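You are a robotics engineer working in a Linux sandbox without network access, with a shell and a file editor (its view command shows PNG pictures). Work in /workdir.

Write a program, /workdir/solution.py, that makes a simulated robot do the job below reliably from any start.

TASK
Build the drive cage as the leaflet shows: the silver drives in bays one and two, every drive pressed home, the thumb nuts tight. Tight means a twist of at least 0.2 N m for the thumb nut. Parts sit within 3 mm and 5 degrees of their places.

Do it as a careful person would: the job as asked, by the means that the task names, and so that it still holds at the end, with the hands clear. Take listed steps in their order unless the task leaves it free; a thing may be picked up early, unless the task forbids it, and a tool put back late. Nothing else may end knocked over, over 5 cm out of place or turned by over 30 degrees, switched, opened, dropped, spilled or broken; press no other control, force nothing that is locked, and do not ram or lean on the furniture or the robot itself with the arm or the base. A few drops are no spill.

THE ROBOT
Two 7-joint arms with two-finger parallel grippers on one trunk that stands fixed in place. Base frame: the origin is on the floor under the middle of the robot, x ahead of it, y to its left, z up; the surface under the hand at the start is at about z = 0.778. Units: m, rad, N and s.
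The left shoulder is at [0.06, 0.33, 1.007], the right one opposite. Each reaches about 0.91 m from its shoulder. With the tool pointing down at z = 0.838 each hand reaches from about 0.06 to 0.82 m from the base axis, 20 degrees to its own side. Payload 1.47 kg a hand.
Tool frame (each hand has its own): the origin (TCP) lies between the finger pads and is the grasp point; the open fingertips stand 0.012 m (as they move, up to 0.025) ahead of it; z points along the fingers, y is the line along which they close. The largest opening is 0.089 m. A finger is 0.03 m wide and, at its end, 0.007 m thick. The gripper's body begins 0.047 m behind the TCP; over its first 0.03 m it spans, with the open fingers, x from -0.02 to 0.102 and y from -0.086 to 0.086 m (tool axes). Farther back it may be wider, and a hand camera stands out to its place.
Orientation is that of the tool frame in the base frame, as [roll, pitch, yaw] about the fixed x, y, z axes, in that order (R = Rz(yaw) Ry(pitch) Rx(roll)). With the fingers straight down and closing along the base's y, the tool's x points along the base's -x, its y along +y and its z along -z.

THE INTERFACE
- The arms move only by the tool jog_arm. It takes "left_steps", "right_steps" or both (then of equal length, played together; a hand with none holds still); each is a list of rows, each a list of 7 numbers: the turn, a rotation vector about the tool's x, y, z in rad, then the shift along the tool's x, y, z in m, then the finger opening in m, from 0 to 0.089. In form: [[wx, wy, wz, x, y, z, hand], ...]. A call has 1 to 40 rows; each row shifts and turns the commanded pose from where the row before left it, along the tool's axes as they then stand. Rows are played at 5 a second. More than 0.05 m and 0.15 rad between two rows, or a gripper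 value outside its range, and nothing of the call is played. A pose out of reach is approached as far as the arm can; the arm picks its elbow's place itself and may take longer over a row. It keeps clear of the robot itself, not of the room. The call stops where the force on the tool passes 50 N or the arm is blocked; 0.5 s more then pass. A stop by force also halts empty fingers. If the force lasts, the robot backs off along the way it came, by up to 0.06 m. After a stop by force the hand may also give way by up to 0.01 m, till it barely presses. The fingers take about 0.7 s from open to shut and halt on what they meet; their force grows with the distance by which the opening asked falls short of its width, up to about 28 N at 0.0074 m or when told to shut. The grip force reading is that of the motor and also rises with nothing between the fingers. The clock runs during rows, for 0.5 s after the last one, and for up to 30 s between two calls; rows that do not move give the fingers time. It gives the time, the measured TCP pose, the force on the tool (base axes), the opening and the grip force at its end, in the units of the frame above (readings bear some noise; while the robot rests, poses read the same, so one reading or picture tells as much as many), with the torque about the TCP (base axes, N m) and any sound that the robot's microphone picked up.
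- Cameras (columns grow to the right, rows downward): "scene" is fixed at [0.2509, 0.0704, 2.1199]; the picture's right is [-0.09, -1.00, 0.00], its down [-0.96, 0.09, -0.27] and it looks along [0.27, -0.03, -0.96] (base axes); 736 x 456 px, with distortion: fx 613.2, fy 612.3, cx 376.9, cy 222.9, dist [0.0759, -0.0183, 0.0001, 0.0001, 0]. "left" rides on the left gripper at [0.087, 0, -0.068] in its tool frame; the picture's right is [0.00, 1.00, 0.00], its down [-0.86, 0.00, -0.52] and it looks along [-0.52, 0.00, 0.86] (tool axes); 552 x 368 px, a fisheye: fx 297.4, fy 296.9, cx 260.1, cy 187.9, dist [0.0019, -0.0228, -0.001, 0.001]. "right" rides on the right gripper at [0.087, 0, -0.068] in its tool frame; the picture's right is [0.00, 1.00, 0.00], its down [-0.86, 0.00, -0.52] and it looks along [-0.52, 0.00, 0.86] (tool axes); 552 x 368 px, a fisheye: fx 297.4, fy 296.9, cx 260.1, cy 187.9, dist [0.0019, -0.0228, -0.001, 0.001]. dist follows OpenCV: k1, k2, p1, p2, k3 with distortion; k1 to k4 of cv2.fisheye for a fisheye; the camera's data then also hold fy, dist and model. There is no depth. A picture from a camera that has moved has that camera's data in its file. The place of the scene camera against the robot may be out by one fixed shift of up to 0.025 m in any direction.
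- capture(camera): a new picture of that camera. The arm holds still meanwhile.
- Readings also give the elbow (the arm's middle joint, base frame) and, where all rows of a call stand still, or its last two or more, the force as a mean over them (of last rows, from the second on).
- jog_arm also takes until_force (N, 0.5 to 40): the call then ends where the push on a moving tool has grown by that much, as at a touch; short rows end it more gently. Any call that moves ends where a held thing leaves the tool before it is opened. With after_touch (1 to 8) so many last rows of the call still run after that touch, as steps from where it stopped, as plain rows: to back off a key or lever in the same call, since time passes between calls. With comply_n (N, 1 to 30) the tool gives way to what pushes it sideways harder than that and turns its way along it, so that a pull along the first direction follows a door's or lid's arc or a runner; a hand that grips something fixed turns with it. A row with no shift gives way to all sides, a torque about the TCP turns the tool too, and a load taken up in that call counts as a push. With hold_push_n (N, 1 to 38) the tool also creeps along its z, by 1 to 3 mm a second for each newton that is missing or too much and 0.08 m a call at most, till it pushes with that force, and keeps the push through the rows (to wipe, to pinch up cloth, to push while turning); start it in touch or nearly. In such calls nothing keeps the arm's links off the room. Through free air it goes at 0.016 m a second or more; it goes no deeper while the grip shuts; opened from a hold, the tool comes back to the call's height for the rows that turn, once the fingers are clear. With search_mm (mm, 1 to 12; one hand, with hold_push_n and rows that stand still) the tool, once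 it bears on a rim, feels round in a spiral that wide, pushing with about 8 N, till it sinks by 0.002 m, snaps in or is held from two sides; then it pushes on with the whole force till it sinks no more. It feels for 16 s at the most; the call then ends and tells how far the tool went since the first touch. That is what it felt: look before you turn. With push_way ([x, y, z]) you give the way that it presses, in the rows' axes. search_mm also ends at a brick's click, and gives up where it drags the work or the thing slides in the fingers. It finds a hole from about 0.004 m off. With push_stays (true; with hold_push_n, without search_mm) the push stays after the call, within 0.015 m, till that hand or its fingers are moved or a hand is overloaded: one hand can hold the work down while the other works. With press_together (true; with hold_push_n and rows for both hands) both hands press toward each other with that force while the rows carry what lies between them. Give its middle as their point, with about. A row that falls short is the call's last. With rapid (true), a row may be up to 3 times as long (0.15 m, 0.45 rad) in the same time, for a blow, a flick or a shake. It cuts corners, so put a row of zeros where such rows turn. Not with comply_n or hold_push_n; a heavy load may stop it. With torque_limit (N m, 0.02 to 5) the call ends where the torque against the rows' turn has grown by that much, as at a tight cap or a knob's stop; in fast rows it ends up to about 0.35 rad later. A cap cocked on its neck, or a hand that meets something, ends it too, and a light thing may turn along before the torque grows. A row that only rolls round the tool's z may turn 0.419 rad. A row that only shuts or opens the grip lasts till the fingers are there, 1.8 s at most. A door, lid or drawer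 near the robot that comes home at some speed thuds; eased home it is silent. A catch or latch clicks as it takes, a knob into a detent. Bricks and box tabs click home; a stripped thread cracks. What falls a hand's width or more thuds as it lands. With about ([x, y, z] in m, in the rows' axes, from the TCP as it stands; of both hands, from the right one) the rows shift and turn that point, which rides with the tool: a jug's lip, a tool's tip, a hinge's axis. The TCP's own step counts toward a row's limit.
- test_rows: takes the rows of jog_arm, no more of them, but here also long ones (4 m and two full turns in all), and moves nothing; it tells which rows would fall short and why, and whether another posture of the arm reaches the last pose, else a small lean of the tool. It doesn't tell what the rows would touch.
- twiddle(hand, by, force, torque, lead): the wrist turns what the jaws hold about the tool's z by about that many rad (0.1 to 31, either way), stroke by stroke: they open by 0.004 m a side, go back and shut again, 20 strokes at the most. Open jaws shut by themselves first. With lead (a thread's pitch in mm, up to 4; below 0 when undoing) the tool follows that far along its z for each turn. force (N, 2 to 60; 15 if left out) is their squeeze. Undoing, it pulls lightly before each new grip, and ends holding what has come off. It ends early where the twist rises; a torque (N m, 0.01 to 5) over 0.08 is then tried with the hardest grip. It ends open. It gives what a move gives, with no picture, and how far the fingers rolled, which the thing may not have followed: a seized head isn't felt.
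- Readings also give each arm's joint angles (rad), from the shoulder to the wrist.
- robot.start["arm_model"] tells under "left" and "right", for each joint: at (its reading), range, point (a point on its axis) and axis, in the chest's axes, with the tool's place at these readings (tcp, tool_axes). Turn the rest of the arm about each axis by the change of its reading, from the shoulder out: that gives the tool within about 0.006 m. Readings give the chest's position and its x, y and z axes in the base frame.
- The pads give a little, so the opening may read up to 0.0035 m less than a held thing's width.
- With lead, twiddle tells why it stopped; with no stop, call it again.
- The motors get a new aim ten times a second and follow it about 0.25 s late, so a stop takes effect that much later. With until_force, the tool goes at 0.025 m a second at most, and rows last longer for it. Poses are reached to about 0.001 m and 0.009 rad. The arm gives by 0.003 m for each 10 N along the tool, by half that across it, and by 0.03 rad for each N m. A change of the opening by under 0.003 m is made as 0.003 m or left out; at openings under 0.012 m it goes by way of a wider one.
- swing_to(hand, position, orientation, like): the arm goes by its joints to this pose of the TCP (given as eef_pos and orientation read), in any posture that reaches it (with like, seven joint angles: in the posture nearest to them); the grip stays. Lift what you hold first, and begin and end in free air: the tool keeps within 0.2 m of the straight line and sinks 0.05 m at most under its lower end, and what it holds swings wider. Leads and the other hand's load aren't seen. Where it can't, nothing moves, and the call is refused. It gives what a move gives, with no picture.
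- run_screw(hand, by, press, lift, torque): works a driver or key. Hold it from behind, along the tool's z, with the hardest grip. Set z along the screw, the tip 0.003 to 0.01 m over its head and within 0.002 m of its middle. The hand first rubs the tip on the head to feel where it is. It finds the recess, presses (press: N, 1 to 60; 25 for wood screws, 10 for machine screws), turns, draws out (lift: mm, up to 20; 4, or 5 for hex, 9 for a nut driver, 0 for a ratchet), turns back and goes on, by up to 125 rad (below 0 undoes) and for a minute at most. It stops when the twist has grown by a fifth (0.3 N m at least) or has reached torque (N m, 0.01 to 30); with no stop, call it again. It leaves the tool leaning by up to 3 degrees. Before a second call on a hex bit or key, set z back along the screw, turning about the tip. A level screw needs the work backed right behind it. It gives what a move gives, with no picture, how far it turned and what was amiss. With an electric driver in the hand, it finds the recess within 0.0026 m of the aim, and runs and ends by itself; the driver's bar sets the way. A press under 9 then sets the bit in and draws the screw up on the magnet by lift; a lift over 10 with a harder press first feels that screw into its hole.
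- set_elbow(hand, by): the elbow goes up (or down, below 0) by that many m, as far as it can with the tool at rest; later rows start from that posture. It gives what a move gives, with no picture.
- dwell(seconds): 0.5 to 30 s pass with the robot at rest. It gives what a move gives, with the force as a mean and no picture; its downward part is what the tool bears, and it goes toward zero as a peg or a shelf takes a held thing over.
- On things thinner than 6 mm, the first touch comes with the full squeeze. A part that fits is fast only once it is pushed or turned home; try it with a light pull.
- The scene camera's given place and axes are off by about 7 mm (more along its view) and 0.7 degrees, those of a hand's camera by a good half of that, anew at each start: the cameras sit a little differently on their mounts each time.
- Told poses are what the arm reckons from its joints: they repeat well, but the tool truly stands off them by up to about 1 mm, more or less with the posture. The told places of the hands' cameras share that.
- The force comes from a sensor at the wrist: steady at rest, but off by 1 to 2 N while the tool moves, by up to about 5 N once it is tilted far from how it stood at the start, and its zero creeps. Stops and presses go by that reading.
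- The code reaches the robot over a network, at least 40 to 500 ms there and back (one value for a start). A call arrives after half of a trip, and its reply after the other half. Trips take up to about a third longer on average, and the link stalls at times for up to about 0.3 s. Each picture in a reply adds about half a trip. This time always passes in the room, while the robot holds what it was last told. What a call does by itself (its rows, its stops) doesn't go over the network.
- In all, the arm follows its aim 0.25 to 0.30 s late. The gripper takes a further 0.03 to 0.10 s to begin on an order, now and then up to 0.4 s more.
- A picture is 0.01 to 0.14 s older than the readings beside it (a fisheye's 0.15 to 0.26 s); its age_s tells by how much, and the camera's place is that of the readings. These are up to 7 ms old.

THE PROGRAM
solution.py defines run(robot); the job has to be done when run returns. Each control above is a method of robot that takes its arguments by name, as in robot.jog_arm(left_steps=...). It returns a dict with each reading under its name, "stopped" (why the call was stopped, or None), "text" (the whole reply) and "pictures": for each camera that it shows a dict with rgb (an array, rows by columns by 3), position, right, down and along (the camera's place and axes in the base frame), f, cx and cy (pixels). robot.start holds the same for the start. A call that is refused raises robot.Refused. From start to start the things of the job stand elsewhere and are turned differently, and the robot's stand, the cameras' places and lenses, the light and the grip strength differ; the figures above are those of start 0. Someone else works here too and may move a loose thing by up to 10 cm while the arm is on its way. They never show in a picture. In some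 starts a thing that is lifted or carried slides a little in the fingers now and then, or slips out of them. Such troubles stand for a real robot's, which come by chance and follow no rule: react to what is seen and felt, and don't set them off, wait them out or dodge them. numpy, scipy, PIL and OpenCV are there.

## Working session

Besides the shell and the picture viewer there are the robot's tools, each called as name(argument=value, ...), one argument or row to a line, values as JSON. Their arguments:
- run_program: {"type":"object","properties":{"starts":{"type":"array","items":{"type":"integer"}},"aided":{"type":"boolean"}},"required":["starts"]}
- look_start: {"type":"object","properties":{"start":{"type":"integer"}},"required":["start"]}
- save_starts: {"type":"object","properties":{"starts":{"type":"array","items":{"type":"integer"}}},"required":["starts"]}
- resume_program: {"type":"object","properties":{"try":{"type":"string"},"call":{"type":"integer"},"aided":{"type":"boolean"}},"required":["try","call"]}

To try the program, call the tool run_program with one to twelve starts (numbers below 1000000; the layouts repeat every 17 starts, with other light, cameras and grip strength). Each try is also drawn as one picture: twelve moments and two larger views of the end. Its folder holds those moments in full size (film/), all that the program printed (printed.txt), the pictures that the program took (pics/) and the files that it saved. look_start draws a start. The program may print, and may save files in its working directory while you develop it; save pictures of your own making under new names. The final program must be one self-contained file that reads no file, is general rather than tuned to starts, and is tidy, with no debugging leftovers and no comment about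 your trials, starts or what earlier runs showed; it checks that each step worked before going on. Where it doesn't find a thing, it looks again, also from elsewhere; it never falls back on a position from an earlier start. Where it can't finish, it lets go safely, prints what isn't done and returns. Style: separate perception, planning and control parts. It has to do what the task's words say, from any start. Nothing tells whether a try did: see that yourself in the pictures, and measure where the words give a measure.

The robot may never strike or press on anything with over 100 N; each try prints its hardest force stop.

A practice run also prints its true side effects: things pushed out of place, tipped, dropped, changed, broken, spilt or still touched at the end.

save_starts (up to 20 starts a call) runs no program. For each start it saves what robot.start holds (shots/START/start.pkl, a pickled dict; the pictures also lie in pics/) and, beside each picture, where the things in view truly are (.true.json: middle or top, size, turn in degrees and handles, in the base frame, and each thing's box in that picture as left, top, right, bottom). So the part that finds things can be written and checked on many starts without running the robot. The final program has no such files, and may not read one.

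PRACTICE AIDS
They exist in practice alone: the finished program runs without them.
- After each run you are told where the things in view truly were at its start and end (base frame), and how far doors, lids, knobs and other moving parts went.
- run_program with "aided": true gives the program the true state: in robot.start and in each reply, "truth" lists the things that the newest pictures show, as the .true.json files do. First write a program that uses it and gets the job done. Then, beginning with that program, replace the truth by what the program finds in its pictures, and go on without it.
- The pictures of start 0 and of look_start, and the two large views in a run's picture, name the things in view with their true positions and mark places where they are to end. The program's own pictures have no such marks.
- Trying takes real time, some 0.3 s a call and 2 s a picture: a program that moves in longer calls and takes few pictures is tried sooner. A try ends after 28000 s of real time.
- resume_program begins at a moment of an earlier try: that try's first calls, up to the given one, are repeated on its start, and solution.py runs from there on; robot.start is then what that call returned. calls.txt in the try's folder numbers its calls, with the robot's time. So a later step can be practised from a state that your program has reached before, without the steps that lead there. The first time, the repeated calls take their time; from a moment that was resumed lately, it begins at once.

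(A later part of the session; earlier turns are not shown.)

```bash
cd /workdir && wc -l src/*.py && cat src/00_geometry.py src/10_models.py
```

```text
  170 src/00_geometry.py
  282 src/10_models.py
  310 src/20_perception.py
  253 src/30_finding.py
  207 src/40_planning.py
  271 src/50_choices.py
  118 src/60_control.py
  323 src/80_job.py
 1934 total
"""Builds the five-bay drive cage with two arms and their hand cameras.

Lengths are in mm, with z measured from the table top; poses are 4 x 4 matrices.
The parts of this file: geometry, models, perception, planning, control, the job.
"""
import itertools
from collections import Counter

import cv2
import numpy as np
from scipy.spatial.transform import Rotation

TABLE_HEIGHT = 778.0
X, Y, Z = np.eye(3)


class Trouble(Exception):
    """A step could not be done, or did not work."""


class Lost(Trouble):
    """A thing is not where it was thought to be."""

    def __init__(self, thing, how):
        super().__init__(f"the {thing.name} {how}")
        self.thing = thing


# ----------------------------------------------------------------------------
# Geometry
# ----------------------------------------------------------------------------

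def make_pose(rotation=np.eye(3), position=(0, 0, 0)):
    pose = np.eye(4)
    pose[:3, :3], pose[:3, 3] = rotation, position
    return pose


def shift(x=0.0, y=0.0, z=0.0):
    return make_pose(position=(x, y, z))


def rotation_of(vector):
    return cv2.Rodrigues(np.array(vector, float))[0]


def turn(axis, degrees):
    return make_pose(rotation_of(axis * np.radians(degrees)))


def nudge(change):
    """The pose given by three shifts and a rotation vector."""
    return make_pose(rotation_of(change[3:]), change[:3])


def inverse(pose):
    return make_pose(pose[:3, :3].T, -pose[:3, 3] @ pose[:3, :3])


def apply(pose, points):
    return np.asarray(points) @ pose[:3, :3].T + pose[:3, 3]


def unit(vectors):
    return vectors / np.maximum(np.linalg.norm(vectors, axis=-1, keepdims=True), 1e-9)


def difference(start, end):
    """The shift and rotation vector that lead from one pose to another, in the first one's axes."""
    step = inverse(start) @ end
    return np.r_[step[:3, 3], Rotation.from_matrix(step[:3, :3]).as_rotvec()]


def apart(first, second):
    """How far two poses differ, in mm and degrees."""
    change = difference(first, second)
    return np.linalg.norm(change[:3]), np.degrees(np.linalg.norm(change[3:]))


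def yaw_of(pose):
    return np.degrees(np.arctan2(pose[1, 0], pose[0, 0]))


def tilt_of(pose):
    return np.degrees(np.arccos(np.clip(pose[2, 2], -1, 1)))


def at_height(pose, height):
    return shift(z=height - pose[2, 3]) @ pose


def raised(pose, height):
    return shift(z=height) @ pose


def drawn_back(pose, distance):
    return pose @ shift(z=-distance)


def spins(step, span=360):
    """Turns about the vertical, so many degrees apart."""
    return [turn(Z, yaw) for yaw in np.arange(0, span, step)]


def tool_pose(position, heading=0.0):
    """Fingers down, and the camera side toward the heading."""
    return shift(*position) @ turn(Z, heading) @ turn(X, 180)


class Boxes:
    """A set of boxes, each with a pose and three half sizes."""

    CORNERS = np.array(list(itertools.product((-1, 1), repeat=3)))

    def __init__(self, poses=(), halves=()):
        self.poses = np.reshape(poses, (-1, 4, 4))
        self.halves = np.reshape(halves, (-1, 3))

    @staticmethod
    def spanning(*spans):
        """Boxes along the axes, each given as its x, y and z ranges."""
        spans = np.sort(np.array(spans, float), axis=2)
        return Boxes([shift(*middle) for middle in spans.mean(2)], np.diff(spans, axis=2) / 2)

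    def __add__(self, other):
        return Boxes(np.r_[self.poses, other.poses], np.r_[self.halves, other.halves])

    def moved(self, poses):
        """The boxes at one pose, or at each of several."""
        poses = np.reshape(poses, (-1, 1, 4, 4))
        return Boxes(poses @ self.poses, np.tile(self.halves, (len(poses), 1)))

    def grown(self, margin):
        return Boxes(self.poses, np.maximum(self.halves + margin, 0.05))

    def corners(self):
        local = self.halves[:, None] * self.CORNERS
        return local @ self.poses[:, :3, :3].transpose(0, 2, 1) + self.poses[:, None, :3, 3]

    def local(self, points):
        """The points in each box's frame, as boxes by axes by points."""
        return self.poses[:, :3, :3].transpose(0, 2, 1) @ (np.reshape(points, (-1, 3)).T - self.poses[:, :3, 3:])

    def distances(self, points):
        """From each box to each point."""
        return np.linalg.norm(np.maximum(np.abs(self.local(points)) - self.halves[..., None], 0), axis=1)

    def hide(self, eye, points):
        """Which of the points lie behind a box as seen from the eye."""
        start = self.local(eye)
        way = self.local(points) - start
        way[np.abs(way) < 1e-9] = 1e-9
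        middle, reach = -start / way, self.halves[..., None] / np.abs(way)
        enter, leave = (middle - reach).max(1), (middle + reach).min(1)
        return ((enter < leave) & (enter > 0) & (enter < 1)).any(0)

    def gap(self, other, enough=40.0):
        """The clearance to other boxes by separating axes; below zero they overlap."""
        theirs, mine = np.nonzero(other.distances(self.poses[:, :3, 3]) < np.linalg.norm(self.halves, axis=1) + enough)
        if not len(mine):
            return enough
        first = self.poses[mine, :3, :3].transpose(0, 2, 1)
        second = other.poses[theirs, :3, :3].transpose(0, 2, 1)
        crossed = np.cross(first[:, :, None], second[:, None]).reshape(-1, 9, 3)
        axes = np.concatenate([first, second, unit(crossed + 1e-6 * first[:, :1])], axis=1)
        extents = np.concatenate([first * self.halves[mine, :, None],
                                  second * other.halves[theirs, :, None]], axis=1)
        between = other.poses[theirs, :3, 3:] - self.poses[mine, :3, 3:]
        gaps = np.abs(axes @ between)[..., 0] - np.abs(axes @ extents.transpose(0, 2, 1)).sum(2)
        return min(enough, gaps.max(1).min())


# ----------------------------------------------------------------------------
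# Models: what the parts, the racks and the gripper measure
# ----------------------------------------------------------------------------

class Shape:
    """Boxes that fill it, boxes that enclose it, and samples along the edges that show in a picture.

    A sample holds a point, its tangent, the normals of the two faces that meet there,
    and a radius if it stands for the outline of a round post.
    """

    def __init__(self, spacing=6.0):
        self.spacing = spacing
        self.boxes = self.hull = Boxes()
        self.samples = np.zeros((0, 13))

    def solid(self, *spans, rounding=0.0):
        self.hull += Boxes.spanning(spans)
        self.boxes += Boxes.spanning(spans).grown(-rounding * (X + Y))

    def line(self, start, end, face, other_face=None, radius=0.0):
        start, end = np.array(start, float), np.array(end, float)
        count = max(1, round(np.linalg.norm(end - start) / self.spacing))
        points = start + (np.arange(count)[:, None] + 0.5) / count * (end - start)
        rest = np.r_[unit(end - start), face, face if other_face is None else other_face, radius]
        self.samples = np.r_[self.samples, np.c_[points, np.tile(rest, (count, 1))]]

    def block(self, *spans, hidden=(), corner=0.0):
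        """A solid box with its edges, but for those along the hidden axes."""
        self.solid(*spans)
        spans = np.sort(np.array(spans, float), axis=1)
        for along, i, j in itertools.product(range(3), (0, 1), (0, 1)):
            first, second = (along + 1) % 3, (along + 2) % 3
            ends = np.zeros((2, 3))
            ends[:, along] = spans[along] + [corner, -corner]
            ends[:, first], ends[:, second] = spans[first, i], spans[second, j]
            if along not in hidden and ends[1, along] - ends[0, along] > 2.5:
                self.line(*ends, np.eye(3)[first] * (2 * i - 1), np.eye(3)[second] * (2 * j - 1))

    def plate(self, x, y, thickness, corner=0.0):
        self.solid((-x, x), (-y, y), (0, thickness))
        self.mark((0, 0, thickness), x * X, y * Y, Z, corner)
        self.mark((0, 0, 0), x * X, y * Y, -Z, corner)

    def mark(self, centre, across, along, face, corner=0.0):
        """A rectangle on a face, given by its two half sides."""
        for side, run in ((across, along), (along, across)):
            run = run - corner * unit(run)
            for middle in (centre + side, centre - side):
                self.line(middle - run, middle + run, face)

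    def hole(self, centre, radius, axis, length):
        for face in (axis, -axis):
            self.ring(centre + face * length / 2, radius, face)

    def ring(self, centre, radius, face, rim=False):
        """A circle on a face: a hole, or with rim the end of a cylinder."""
        across = np.roll(face, 1)
        count = max(8, 4 * round(np.pi * radius / self.spacing))
        for angle in np.arange(count) * 2 * np.pi / count:
            out = across * np.cos(angle) + np.cross(face, across) * np.sin(angle)
            point, tangent = np.array(centre) + radius * out, np.cross(face, out)
            self.line(point - 0.1 * tangent, point + 0.1 * tangent, face, out if rim else face)

    def post(self, x, y, bottom, top, radius):
        self.solid((x - radius, x + radius), (y - radius, y + radius), (bottom, top), rounding=0.3 * radius)
        for side in (-radius, radius):
            self.line((x, y, bottom + 1), (x, y, top - 1), 0 * Z, radius=side)

    def joined(self, other, pose):
        whole = Shape()
        whole.boxes, whole.hull = self.boxes + other.boxes.moved(pose), self.hull + other.hull.moved(pose)
        samples = other.samples.copy()
        samples[:, :12] = (samples[:, :12].reshape(-1, 3) @ pose[:3, :3].T).reshape(-1, 12)
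        samples[:, :3] += pose[:3, 3]
        whole.samples = np.r_[self.samples, samples]
        return whole

    def middle(self):
        corners = self.hull.corners().reshape(-1, 3)
        return (corners.min(0) + corners.max(0)) / 2

    def outline(self, pose, eye):
        """The samples' points and tangents at a pose, and which of them face the eye."""
        eye = apply(inverse(pose), eye)
        points, tangents, face, other_face = (self.samples[:, i:i + 3] for i in (0, 3, 6, 9))
        radius = self.samples[:, 12:]
        sight = unit(eye - points)
        facing = np.maximum((face * sight).sum(1), (other_face * sight).sum(1)) > 0.12
        facing = (facing | (radius[:, 0] != 0)) & (np.abs((tangents * sight).sum(1)) < 0.96)
        points = points + radius * unit(np.cross(tangents, sight))
        return apply(pose, points), tangents @ pose[:3, :3].T, facing


BAYS = (-40, -20, 0, 20, 40)
GROOVES = (-50, -30, -10, 10, 30, 50)
RODS = tuple(itertools.product((-66, 66), (-42, 42)))
ROD_TOP = 130.0


def floor_shape():
    shape = Shape()
    shape.plate(76, 58, 4.8)
    for x, y in RODS:
        shape.post(x, y, 5, 115, 2.15)
        shape.post(x, y, 115, ROD_TOP, 2.5)
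    for x, y in itertools.product((-52, 52), (-22, 22)):
        shape.ring((x, y, 9.6), 4.5, Z, rim=True)
    for x in (-52, 52):
        shape.post(x, 22, 10, 16, 1.5)
    return shape


def backplane_shape():
    shape = Shape()
    shape.plate(58, 29, 1.3)
    for x in BAYS:
        shape.mark((x, -8.5, 2.2), 4.1 * X, 19 * Y, Z)
        shape.mark((x, 20.5, 4.2), 3.5 * X, 4.5 * Y, Z)
        shape.solid((x - 1.5, x + 1.5), (-24, 8), (1.3, 10))
    for x in (-52, 52):
        shape.hole((x, 22, 0.65), 1.85, Z, 1.3)
    return shape


def wall_shape():
    shape = Shape()
    shape.block((-59.5, 59.5), (-1, 3.8), (0, 110), hidden=(2,))
    for x in (-66, 66):
        shape.block((x - 6.3, x + 6.3), (-6.4, 6.4), (0, 110))
        shape.hole((x, 0, 55), 2.8, Z, 110)
    for x, z, (y, face) in itertools.product(BAYS, (30, 58, 86), ((-1, -Y), (3.8, Y))):
        shape.mark((x, y, z), 3.6 * X, 10 * Z, face, corner=2.5)
    ribs = [((x - 15, x + 15), (3.8, 6.4), (14, 94)) for x in (-40, 0, 40)]
    shape.hull += Boxes.spanning(*ribs, ((-59.5, 59.5), (3.8, 6.4), (0, 14)))
    return shape


def divider_shape():
    shape = Shape(5.0)
    shape.block((-1.5, 1.5), (-38, 38), (0, 80))
    for y, z in itertools.product((-20, 0, 20), (17, 40)):
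        shape.hole((0, y, z), 5.5, X, 3)
    return shape


def drive_shape():
    shape = Shape(5.0)
    shape.block((-7.4, 7.4), (-35, 35), (0, 100))
    shape.mark((0, -14, 100), 5 * X, 15.2 * Y, Z)
    shape.mark((7.4, 0, 50), 28 * Y, 42 * Z, X)
    return shape


def cover_shape():
    shape = Shape()
    shape.plate(76, 52, 3, corner=5)
    shape.block((-34.3, 34.3), (-5.8, 5.8), (18, 27.3))
    for x in (-30.2, 30.2):
        shape.block((x - 4.1, x + 4.1), (-5.8, 5.8), (3, 18), hidden=(0, 1))
    for x, y in RODS:
        shape.hole((x, y, 1.5), 2.75, Z, 3)
    for x, y, (z, face) in itertools.product(BAYS, (-24, 24), ((0, -Z), (3, Z))):
        shape.mark((x, y, z), 3.75 * X, 9.5 * Y, face, corner=3)
    return shape


def nut_shape():
    shape = Shape()
    shape.post(0, 0, 3, 14, 12.6)
    shape.ring((0, 0, 14), 12.5, Z, rim=True)
    shape.ring((0, 0, 3), 12.5, -Z, rim=True)
    shape.hole((0, 0, 7), 2.7, Z, 14)
    return shape


def rack_shape(length, width, height):
    shape = Shape(8.0)
    shape.block((-length / 2, length / 2), (-width / 2, width / 2), (0, height))
    return shape


def stand_shape():
    """The block under the backplane, which hides it: room is left all round for where it may be."""
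    shape = Shape()
    shape.hull = Boxes.spanning(((-48, 48), (-26, 26), (0, 10)))
    return shape


def leaflet_shape():
    board = Shape(12.0)
    board.block((-210, 210), (0, 3), (0, 297))
    return Shape().joined(board, turn(X, -30))


def fingertip(opening):
    """How far the fingertips stand ahead of the tool's origin."""
    return np.sqrt(54 ** 2 - (opening / 2 - 9) ** 2) - 29


def finger_shape(opening):
    """The edges of the open finger pads that stand out against the table."""
    shape, tip = Shape(2.5), fingertip(opening)
    for side in (-1, 1):
        inner, outer = side * opening / 2, side * (opening / 2 + 6.8)
        shape.line((-12, inner, tip), (12, inner, tip), X)
        shape.line((-15, inner, tip - 3), (-15, inner, tip - 28), X)
        shape.line((14.5, inner + 2 * side, tip - 0.3), (14.5, outer - side, tip - 0.3), X)
        shape.line((15, outer, tip - 2), (15, outer, tip - 12), X)
    return shape


def hand_boxes(opening):
    """The gripper with its camera and wrist, in the tool frame."""
    tip, knuckle = fingertip(opening), np.interp(opening, (0, 20, 50, 89), (50, 61, 74, 86))
    spans = [((-24, 31), (-50, 50), (-80, -45)), ((-38, 38), (-50, 50), (-150, -70)),
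             ((-58, -33), (-25, 25), (-122, -78)), ((74, 111), (-16, 16), (-104, -60)),
             ((37, 90), (-16, 16), (-135, -85)), ((-42, 42), (-42, 42), (-295, -150))]
    for side in (-1, 1):
        inner = side * opening / 2
        spans += [((-15, 15), (inner, inner + 7 * side), (tip - 7, tip)),
                  ((-15, 15), (inner, inner + 12 * side), (tip - 40, tip - 7)),
                  ((-15, 15), (inner, inner + 24 * side), (tip - 60, tip - 36)),
                  ((-13, 13), (inner, side * knuckle), (-85, tip - 52))]
    return Boxes.spanning(*spans)


HALF_TURN = turn(Z, 180)


class Grip:
    """Where the tool sits on a part, and how thick the part is between the fingers."""

    def __init__(self, pose, width, play=12, shallow=False):
        self.pose, self.width, self.shallow = pose, width, shallow
        self.opening = min(width + play, 89)


class Kind:
    """A sort of part: its shape, the turns that leave it the same, and how it is held and fitted.

    Heights are those of its underside over the table: at entry it first meets the cage, and
    once down to engaged it is guided. It is pressed home at a point on its top, with a force in N.
    """

    def __init__(self, shape, symmetries, grip, entry=0, engaged=0, press=None, force=0, leans=(0, -15, 15, -28, 28)):
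        self.shape, self.symmetries, self.grip, self.leans = shape, symmetries, grip, leans
        self.entry, self.engaged, self.press, self.force = entry, engaged, press, force


DRIVE = Kind(drive_shape(), spins(360), Grip(tool_pose((0, 0, 105), 90), 14.8), 116, 90, (0, 0, 100), 30)
KINDS = {
    "floor": Kind(floor_shape(), spins(360), None),
    "backplane": Kind(backplane_shape(), spins(360), Grip(tool_pose((0, -8, 29), 90), 3.2), 16, 14, (0, -2, 10), 18),
    "wall": Kind(wall_shape(), spins(360), Grip(tool_pose((0, 2.7, 88)), 7.2), 130, 126, (0, 1.4, 110), 8),
    "divider": Kind(divider_shape(), spins(180), Grip(tool_pose((0, 0, 84), 90), 2.9), 116, 88, (0, 0, 80), 5),
    "silver drive": DRIVE,
    "black drive": DRIVE,
    "cover": Kind(cover_shape(), spins(180), Grip(tool_pose((0, 0, 31)), 11.5), 130, 125, (0, 0, 27.3), 10),
    "nut": Kind(nut_shape(), spins(30), Grip(tool_pose((0, 0, 27)), 25), 130, 127),
}

# The leaflet's steps: each part with its place in the frame of the cage's floor.
LEAFLET = [
    ("backplane", shift(z=10)),
    ("wall", shift(0, 42, 6) @ HALF_TURN),
    ("wall", shift(0, -42, 6)),
    *[("divider", shift(x, 0, 20)) for x in GROOVES],
    *[("silver drive", shift(x, 0, 15)) for x in BAYS[:2]],
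    *[("black drive", shift(x, 0, 15)) for x in BAYS[2:]],
    ("cover", shift(z=116)),
    *[("nut", shift(x, y, 119)) for x, y in RODS],
]

# The racks: their sizes, and what stands in their slots.
RACKS = {
    "wall rack": ((166, 88, 24), "wall", [shift(0, -26, 4), shift(0, 26, 4) @ HALF_TURN]),
    "divider rack": ((212, 94, 24), "divider", [shift(36 * slot - 90, 0, 4) for slot in range(6)]),
    "drive rack": ((226, 92, 29), "black drive", [shift(46 * slot - 92, 0, 4) for slot in range(5)]),
}
```

```bash
cd /workdir && cat src/60_control.py src/80_job.py
```

```text
# ----------------------------------------------------------------------------
# Control: the robot's calls
# ----------------------------------------------------------------------------

class Arm:
    """One arm with its gripper and camera. target is the pose last commanded, pose the one measured."""

    SLIDE = 14

    def __init__(self, rig, side):
        self.rig, self.side, self.held, self.camera = rig, side, None, None
        self.outward = 1 if side == "left" else -1
        self.home = tool_pose((340, 340 * self.outward, 290))
        self.read(rig.robot.start)
        self.target, self.opening = self.pose, min(self.width, 89.0)
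        self.kinematics = Kinematics(rig.robot.start, side)

    def read(self, reply):
        value = lambda name: np.array(reply[f"{self.side}_{name}"], float)
        rotation = Rotation.from_euler("xyz", value("orientation")).as_matrix()
        self.pose = make_pose(rotation, value("eef_pos") * 1000 - TABLE_HEIGHT * Z)
        self.width, self.joints = float(value("width")) * 1000, value("joint angles")
        self.force = value("wrist_force")

    def body(self):
        """Boxes round the hand and what it holds, in the tool frame."""
        return hand_boxes(self.width) + self.load()

    def load(self):
        """Boxes round the held part, and round where it would be if it slid down in the fingers."""
        if self.held is None:
            return Boxes()
        return self.held.hull().moved([shift(), shift(*-self.SLIDE * self.target[2, :3])])

    def hold(self, part, grip):
        self.held, part.holder, part.pose = part, self.side, inverse(grip.pose)

    def part_with(self):
        """Counts the held part as no longer in this hand."""
        part, self.held = self.held, None
        part.holder, part.pose = None, self.pose @ part.pose
        return part

    def boxes(self):
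        return self.body().moved(self.pose) + self.kinematics.links(self.joints)

    def play(self, poses, opening=None, rest=0, **options):
        """Leads the tool through the poses and then rests for some rows. Tells why it stopped, if it did."""
        if opening is not None:
            self.opening = float(np.clip(opening, 0, 89))
        poses = [self.target, *poses]
        poses += poses[-1:] * rest
        changes = [difference(a, b) for a, b in zip(poses, poses[1:])]
        rows = [[*change[3:].tolist(), *(change[:3] / 1000).tolist(), self.opening / 1000] for change in changes]
        stopped = None
        for first in range(0, len(rows), 40):
            stopped = self.rig.call("jog_arm", **{f"{self.side}_steps": rows[first:first + 40]}, **options)["stopped"]
            if stopped:
                break
        self.target = poses[-1]
        if stopped or apart(self.target, self.pose)[0] > 3:
            self.target = self.pose
        if self.held is not None and (self.width < 1 or "left the tool" in (stopped or "")):
            raise Lost(self.part_with(), f"slipped out of the {self.side} hand")
        return stopped

    def swing(self, pose):
        """Goes by the joints to a pose, where the elbow ends upright."""
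        self.rig.call("swing_to", hand=self.side, like=self.kinematics.solve(pose).tolist(),
                      position=((pose[:3, 3] + TABLE_HEIGHT * Z) / 1000).tolist(),
                      orientation=Rotation.from_matrix(pose[:3, :3]).as_euler("xyz").tolist())
        self.target = pose if apart(pose, self.pose)[0] < 3 else self.pose

    def roll(self, end, opening, **options):
        """Turns the tool about its fingers' line, till the wrist stands so many rad clockwise from its middle."""
        tool, _, axes = self.kinematics.forward(self.joints)
        angle = end - self.joints[6] * np.sign(axes[6] @ tool[:3, 2])
        count = int(abs(angle) / 0.4) + 1
        return self.play([self.target @ turn(Z, np.degrees(angle) * step / count) for step in range(1, count + 1)],
                         opening, **options)

    def twiddle(self, **arguments):
        """Tells whether the twist rose to the torque asked for."""
        self.rig.call("twiddle", hand=self.side, **arguments)
        self.target, self.opening = self.pose, self.width
        return "rose to the torque" in self.rig.text

    def look(self):
        picture = self.rig.call("capture", camera=self.side)["pictures"][self.side]
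        self.camera = self.camera or Camera(self.side, picture, self.pose)
        arms = self.rig.arms.values()
        hands = sum((hand_boxes(arm.width).moved(arm.pose) for arm in arms), Boxes())
        return View(self.camera, picture, {arm.side: arm.pose for arm in arms}, hands)


class Rig:
    """The robot with both arms, which take their readings from every reply."""

    def __init__(self, robot):
        self.robot, self.text = robot, ""
        self.arms = {side: Arm(self, side) for side in ("left", "right")}

    def heard(self):
        """The sounds in the last reply."""
        return [line for line in self.text.splitlines() if line.startswith("heard")]

    def call(self, name, **arguments):
        try:
            reply = getattr(self.robot, name)(**arguments)
        except self.robot.Refused as refusal:
            raise Trouble(f"{name} was refused: {refusal}") from refusal
        for arm in self.arms.values():
            if f"{arm.side}_eef_pos" in reply:
                arm.read(reply)
        self.text = reply["text"]
        return reply


# ----------------------------------------------------------------------------
# The job
# ----------------------------------------------------------------------------

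class Builder:
    def __init__(self, robot):
        self.rig = Rig(robot)
        self.arms = list(self.rig.arms.values())
        self.planner = Planner(self.arms)
        self.scene = None

    # Moving about

    def move(self, arm, goal, opening=None):
        """Takes a free way to the goal; the other arm goes home first if it is in the way."""
        opening = arm.opening if opening is None else opening
        if (np.array(apart(arm.target, goal)) < (0.5, 0.3)).all() and opening == arm.opening:
            return
        #D t0=_time.time()
        route = self.planner.route(arm, goal, opening)
        other = self.planner.other(arm)
        if route is None and other.held is None and goal is not arm.home:
            #D log('  other arm in the way')
            self.move(other, other.home)
            route = self.planner.route(arm, goal, opening)
        if route is None:
            raise Trouble(f"the {arm.side} hand finds no free way")
        if arm.play(route, opening, rest=3):
            raise Trouble(f"the {arm.side} arm was stopped on its way")
        #D log('  move',arm.side,fmt(goal),len(route),'rows %.1fs'%(_time.time()-t0),'err %.1f'%apart(goal,arm.pose)[0],arm.joints)

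    def rise(self, arm):
        """Goes straight up till the hand and what it holds are clear. Tells why it stopped, if it did."""
        pose = self.planner.clear_above(arm, arm.load() if arm.held else arm.body())
        return arm.play(creep(arm.target, pose, 5), until_force=20)

    def withdraw(self, arm):
        """Draws the empty fingers back along their length till they are clear."""
        hand, obstacles = hand_boxes(arm.width), self.planner.obstacles() + self.planner.other(arm).boxes()
        for back in range(30, 150, 10):
            if hand.moved(drawn_back(arm.target, back)).gap(obstacles) > 14:
                break
        arm.play(glide(arm.target, drawn_back(arm.target, back), 15), rest=3)

    # Looking

    def survey_views(self, offset):
        views = []
        for arm in self.arms:
            self.move(self.planner.other(arm), self.planner.other(arm).home)
            for pose in self.planner.vantages(arm, offset):
                self.move(arm, pose, SURVEY_OPENING)
                views.append(arm.look())
        return views

    def survey(self):
        for arm in self.arms:
            arm.play(glide(arm.target, at_height(arm.target, 350)), SURVEY_OPENING)
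        views = []
        for arm in self.arms:
            arm.swing(arm.home)
            arm.play([], rest=3)
            views.append(arm.look())
        for offset in (0, 50):
            views += self.survey_views(offset)
            survey = Survey(views, SURVEY_OPENING)
            if not survey.missing():
                self.scene = self.planner.scene = Scene(survey.itemised())
                return
        raise Trouble("not found: " + ", ".join(survey.missing()))

    def look_for(self, thing, hints):
        """Looks from many sides for a lost thing, and keeps the hands out of where it might be."""
        middle, top = apply(thing.pose, thing.shape.middle()), thing.hull().corners()[..., 2].max()
        self.planner.unknown = Boxes.spanning(((-110, 110), (-110, 110), (0, top))).moved(shift(*middle[:2]))
        free, views = [arm for arm in self.arms if arm.held is None], []
        for arm in self.arms:
            self.rise(arm)
        for arm in free:
            self.move(arm, arm.home)
        for distance in (270, 360):
            for arm in free:
                for pose in self.planner.viewpoints(arm, np.r_[middle[:2], 30], distance):
                    self.move(arm, pose, 89)
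                    views.append(arm.look())
                self.move(arm, arm.home)
            #D log('LOCATE',thing.name,fmt(thing.pose),len(views)); note_locate(thing,hints,len(views))
            if self.scene.locate(views, thing, hints):
                #D log('FOUND',thing.name,fmt(thing.pose),truth_near(thing))
                self.planner.unknown = Boxes()
                return
        raise Trouble(f"the {thing.name} is not to be seen")

    # Taking and leaving parts

    def grasp(self, part, pick):
        """Shuts the fingers on a part, after a last look at it."""
        arm, giver = pick.arm, self.planner.other(pick.arm)
        self.move(arm, pick.hover, pick.grip.opening)
        relative = inverse(giver.pose @ part.pose if part.holder else part.pose) @ pick.pose
        views = [arm.look(), giver.look()] if part.holder else [arm.look()]
        self.scene.confirm(views, part)
        pose = part.pose_in(views[0]) @ relative
        hover = pose @ inverse(pick.pose) @ pick.hover
        end = drawn_back(pose, -6) if pick.grip.shallow else pose
        stopped = arm.play([*glide(arm.target, hover), *creep(hover, end, 4)], until_force=4 if pick.grip.shallow else 6)
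        if not stopped or apart(arm.pose, pose)[0] < 5:
            #D log('  at',difference(pose,arm.pose)[:3],bool(stopped))
            advance = fingertip(pick.grip.width) - fingertip(pick.grip.opening)
            arm.play([drawn_back(arm.pose, advance)] if stopped else [], rest=1)
            arm.play([], 0, rest=1)
            #D log('  grip',part.name,arm.width,arm.force)
            if abs(arm.width - pick.grip.width) < 3:
                return
            arm.play([], pick.grip.opening, rest=1)
        arm.play(glide(arm.target, hover))
        raise Lost(part, "was missed by the fingers")

    def take(self, part, pick):
        self.grasp(part, pick)
        pick.arm.hold(part, pick.grip)
        if self.rise(pick.arm):
            self.let_go(pick.arm)
            raise Lost(part, "is caught on something")

    def let_go(self, arm, gap=6):
        arm.part_with()
        arm.play([], arm.width + gap, rest=1)
        self.withdraw(arm)

    def hand_over(self, giver, part, seat):
        """Passes a part to the other hand, which takes it in a way that lets it be fitted."""
        meeting = self.planner.meeting(giver, part, seat, part.pose, giver.width)
        if meeting is None:
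            raise Trouble(f"the {part.name} cannot be passed on")
        offer, pick = meeting
        #D log('HAND OVER',fmt(offer),fmt(pick.pose))
        self.move(pick.arm, pick.arm.home)
        self.move(giver, offer)
        pick.pose, pick.hover = (giver.pose @ inverse(offer) @ pose for pose in (pick.pose, pick.hover))
        self.grasp(part, pick)
        giver.held = None
        pick.arm.hold(part, pick.grip)
        giver.play([], giver.width + 10, rest=1)
        self.withdraw(giver)
        self.move(giver, giver.home)

    # Fitting a part

    def watch(self, worker, part, seat, held):
        """Brings the other hand to where it sees the part go in."""
        kind, watcher = KINDS[part.name], self.planner.other(worker)
        seated = self.scene.cage.pose @ seat @ inverse(held)
        poses = [raised(seated, kind.entry + ARRIVAL - seat[2, 3]), self.planner.lowest_release(part, seated, kind.grip.width)]
        target = apply(self.scene.cage.pose, (*seat[:2, 3] * (part.name == "nut"), kind.entry))
        pose = self.planner.watching(watcher, worker, poses, target)
        if not (np.array(apart(watcher.target, pose)) < (8, 3)).all():
            self.move(watcher, pose, 89)
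        return watcher

    def fetch(self, part, seat):
        pick = self.planner.direct_pick(part, seat)
        if pick is None:
            pick = self.planner.loose_pick(part, seat)
        else:
            held = inverse(pick.grip.pose)
            way = self.planner.placing(pick.arm, part, seat, held, pick.grip.width)[0]
            self.scene.confirm([self.watch(pick.arm, part, way, held).look()], self.scene.cage)
        #D log('PART',part.name,pick.arm.side,fmt(pick.pose),'%.1f'%pick.grip.width,pick.grip.opening,pick.grip.shallow)
        self.take(part, pick)

    def tool_for(self, part, seat, height):
        """The tool's pose that has the held part over its seat, its underside at that height."""
        return self.scene.cage.pose @ at_height(seat, height) @ inverse(part.pose)

    def height_of(self, arm, part):
        return (inverse(self.scene.cage.pose) @ arm.pose @ part.pose)[2, 3]

    def line_up(self, arm, part, seat):
        watcher, height = self.watch(arm, part, seat, part.pose), KINDS[part.name].entry + 4
        for _ in range(4):
            self.scene.measure_held([arm.look(), watcher.look()], part)
            goal = self.tool_for(part, seat, height)
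            #D log('  line up',difference(arm.pose,goal)*[1,1,1,57,57,57])
            close = (np.array(apart(at_height(arm.pose, goal[2, 3]), goal)) < (1.5, 1)).all() and apart(arm.pose, goal)[0] < 4
            arm.play(glide(arm.target, goal, 8), rest=2)
            if close:
                return

    def enter(self, arm, part, seat):
        """Lowers the lined-up part till its guides have it. Tells whether it went in."""
        kind = KINDS[part.name]
        stopped = arm.play(creep(arm.target, self.tool_for(part, seat, kind.engaged - 3), 2), until_force=5)
        #D log('  enter',part.name,'%.1f'%self.height_of(arm,part),(inverse(self.scene.cage.pose@seat) @ arm.pose @ part.pose)[:2,3].round(2),arm.force,bool(stopped))
        if stopped and self.height_of(arm, part) > kind.engaged:
            arm.play([], rest=40, hold_push_n=6, search_mm=3)
            arm.target = arm.pose
            #D log('  search','%.1f'%self.height_of(arm,part),(inverse(self.scene.cage.pose@seat) @ arm.pose @ part.pose)[:2,3].round(2),self.rig.text[-200:].replace('\n',' '))
        return self.height_of(arm, part) < kind.engaged + 1

    def insert(self, arm, part, seat):
        kind = KINDS[part.name]
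        self.move(arm, self.tool_for(part, seat, kind.entry + ARRIVAL))
        for _ in range(3):
            self.line_up(arm, part, seat)
            if self.enter(arm, part, seat):
                break
            arm.play(glide(arm.target, raised(arm.target, kind.entry + 4 - self.height_of(arm, part)), 8), rest=3)
        else:
            raise Trouble(f"the {part.name} does not go in")
        seated = raised(arm.target, seat[2, 3] - self.height_of(arm, part))
        release = self.planner.lowest_release(part, seated, arm.width)
        if part.name == "nut":
            arm.play(creep(arm.target, release, 1.5), until_force=3)
        else:
            arm.play(creep(arm.target, release, 5), until_force=12, comply_n=2)
        #D log('  lower',part.name,'%.1f'%self.height_of(arm,part),arm.force,self.rig.heard())
        arm.target = arm.pose
        self.let_go(arm)
        self.scene.find_in_guides([arm.look(), self.planner.other(arm).look()], part, seat)

    def press(self, part, seat):
        """Presses a part home with the shut fingers, and feels that it sits at its height."""
        kind, standing = KINDS[part.name], max(part.pose[2, 3] - seat[2, 3], 0)
        point = apply(self.scene.cage.pose @ seat, kind.press) + fingertip(0) * Z
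        arm, over = self.planner.upright(point + (standing + 12) * Z, 0, part)
        touching = at_height(over, point[2])
        self.move(arm, over, 0)
        touched = arm.play(creep(over, raised(touching, -5), 2.5), until_force=3)
        #D log('  touch','%.1f'%(arm.pose-touching)[2,3],arm.force,self.rig.heard())
        if touched:
            arm.play([], rest=10, hold_push_n=kind.force)
        height = (arm.pose - touching)[2, 3]
        #D log('  press','%.1f'%height,arm.force,self.rig.heard())
        arm.target = arm.pose
        self.withdraw(arm)
        if not touched or abs(height) > 2.8:
            raise Lost(part, "does not sit at its height")

    def screw_down(self, nut, seat):
        """Runs a nut down its rod, stroke by stroke, and tightens it."""
        point = apply(self.scene.cage.pose @ at_height(seat, seat[2, 3] + 28), np.zeros(3))
        arm, over = self.planner.upright(point + 25 * Z, 36, nut)
        self.move(self.planner.other(arm), self.planner.other(arm).home)
        self.move(arm, over, 36)
        if arm.play(creep(over, raised(over, -25), 4), until_force=5):
            raise Lost(nut, "is in the fingers' way")
        for _ in range(14):
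            arm.roll(-2.2, 34)
            arm.play([], 0, rest=1)
            #D log('  stroke',arm.width,arm.force,arm.pose[:3,3]-point)
            if abs(arm.width - KINDS["nut"].grip.width) > 3:
                raise Lost(nut, "is not between the fingers")
            if arm.roll(2.2, 0, torque_limit=0.12):
                break
            arm.play([], 34, rest=1)
        tight = arm.twiddle(by=5, lead=0.8, torque=0.28)
        #D log('  twiddle',self.rig.text[-160:].replace('\n',' '))
        arm.play([], 36, rest=1)
        self.withdraw(arm)
        self.scene.find_in_guides([arm.look()], nut, seat)
        if not tight:
            raise Trouble("the nut is not tight")

    # The steps

    def set_floor(self):
        floor, site = self.scene.cage, self.planner.site()
        #D log('SITE',fmt(floor.pose),'->',fmt(site))
        picks = [] if site is floor.pose else self.planner.floor_picks(site)
        if picks:
            arm, down = picks[0].arm, site @ picks[0].grip.pose
            self.take(floor, picks[0])
            self.move(arm, at_height(down, arm.target[2, 3]))
            arm.play(creep(arm.target, down, 3), until_force=12)
            self.let_go(arm, 12)
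            floor.pose = site

    def fit(self, part, seat):
        """Takes a part on from wherever it is till it is fast in its seat."""
        while not self.scene.is_in_guides(part, seat):
            if part.holder is None:
                self.fetch(part, seat)
            arm = self.rig.arms[part.holder]
            placing = self.planner.placing(arm, part, seat, part.pose, arm.width)
            if placing is None:
                self.hand_over(arm, part, seat)
            else:
                self.insert(arm, part, placing[0])
        (self.screw_down if part.name == "nut" else self.press)(part, seat)
        self.scene.absorb(part, seat)

    def persist(self, step, *arguments):
        """Tries a step again after trouble, having first looked for what was lost."""
        lost = None
        for _ in range(6):
            try:
                if lost is not None:
                    hints = [lost.pose, lost.origin] + (self.scene.heights_in(*arguments) if lost in arguments[:1] else [])
                    self.look_for(lost, hints)
                    lost = None
                return step(*arguments)
            except Trouble as trouble:
                #D log('TROUBLE',trouble)
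                print(f"Trying again: {trouble}.")
                if isinstance(trouble, Lost) and trouble.thing.holder is None:
                    lost = trouble.thing
        raise Trouble("no further try is left")

    def build(self):
        self.survey()
        self.persist(self.set_floor)
        for name, seat in LEAFLET:
            part = min(self.scene.named(name), key=lambda part: apart(part.pose, self.scene.cage.pose)[0])
            self.persist(self.fit, part, seat)
        for arm in self.arms:
            self.move(arm, arm.home)


def run(robot):
    Builder(robot).build()
```

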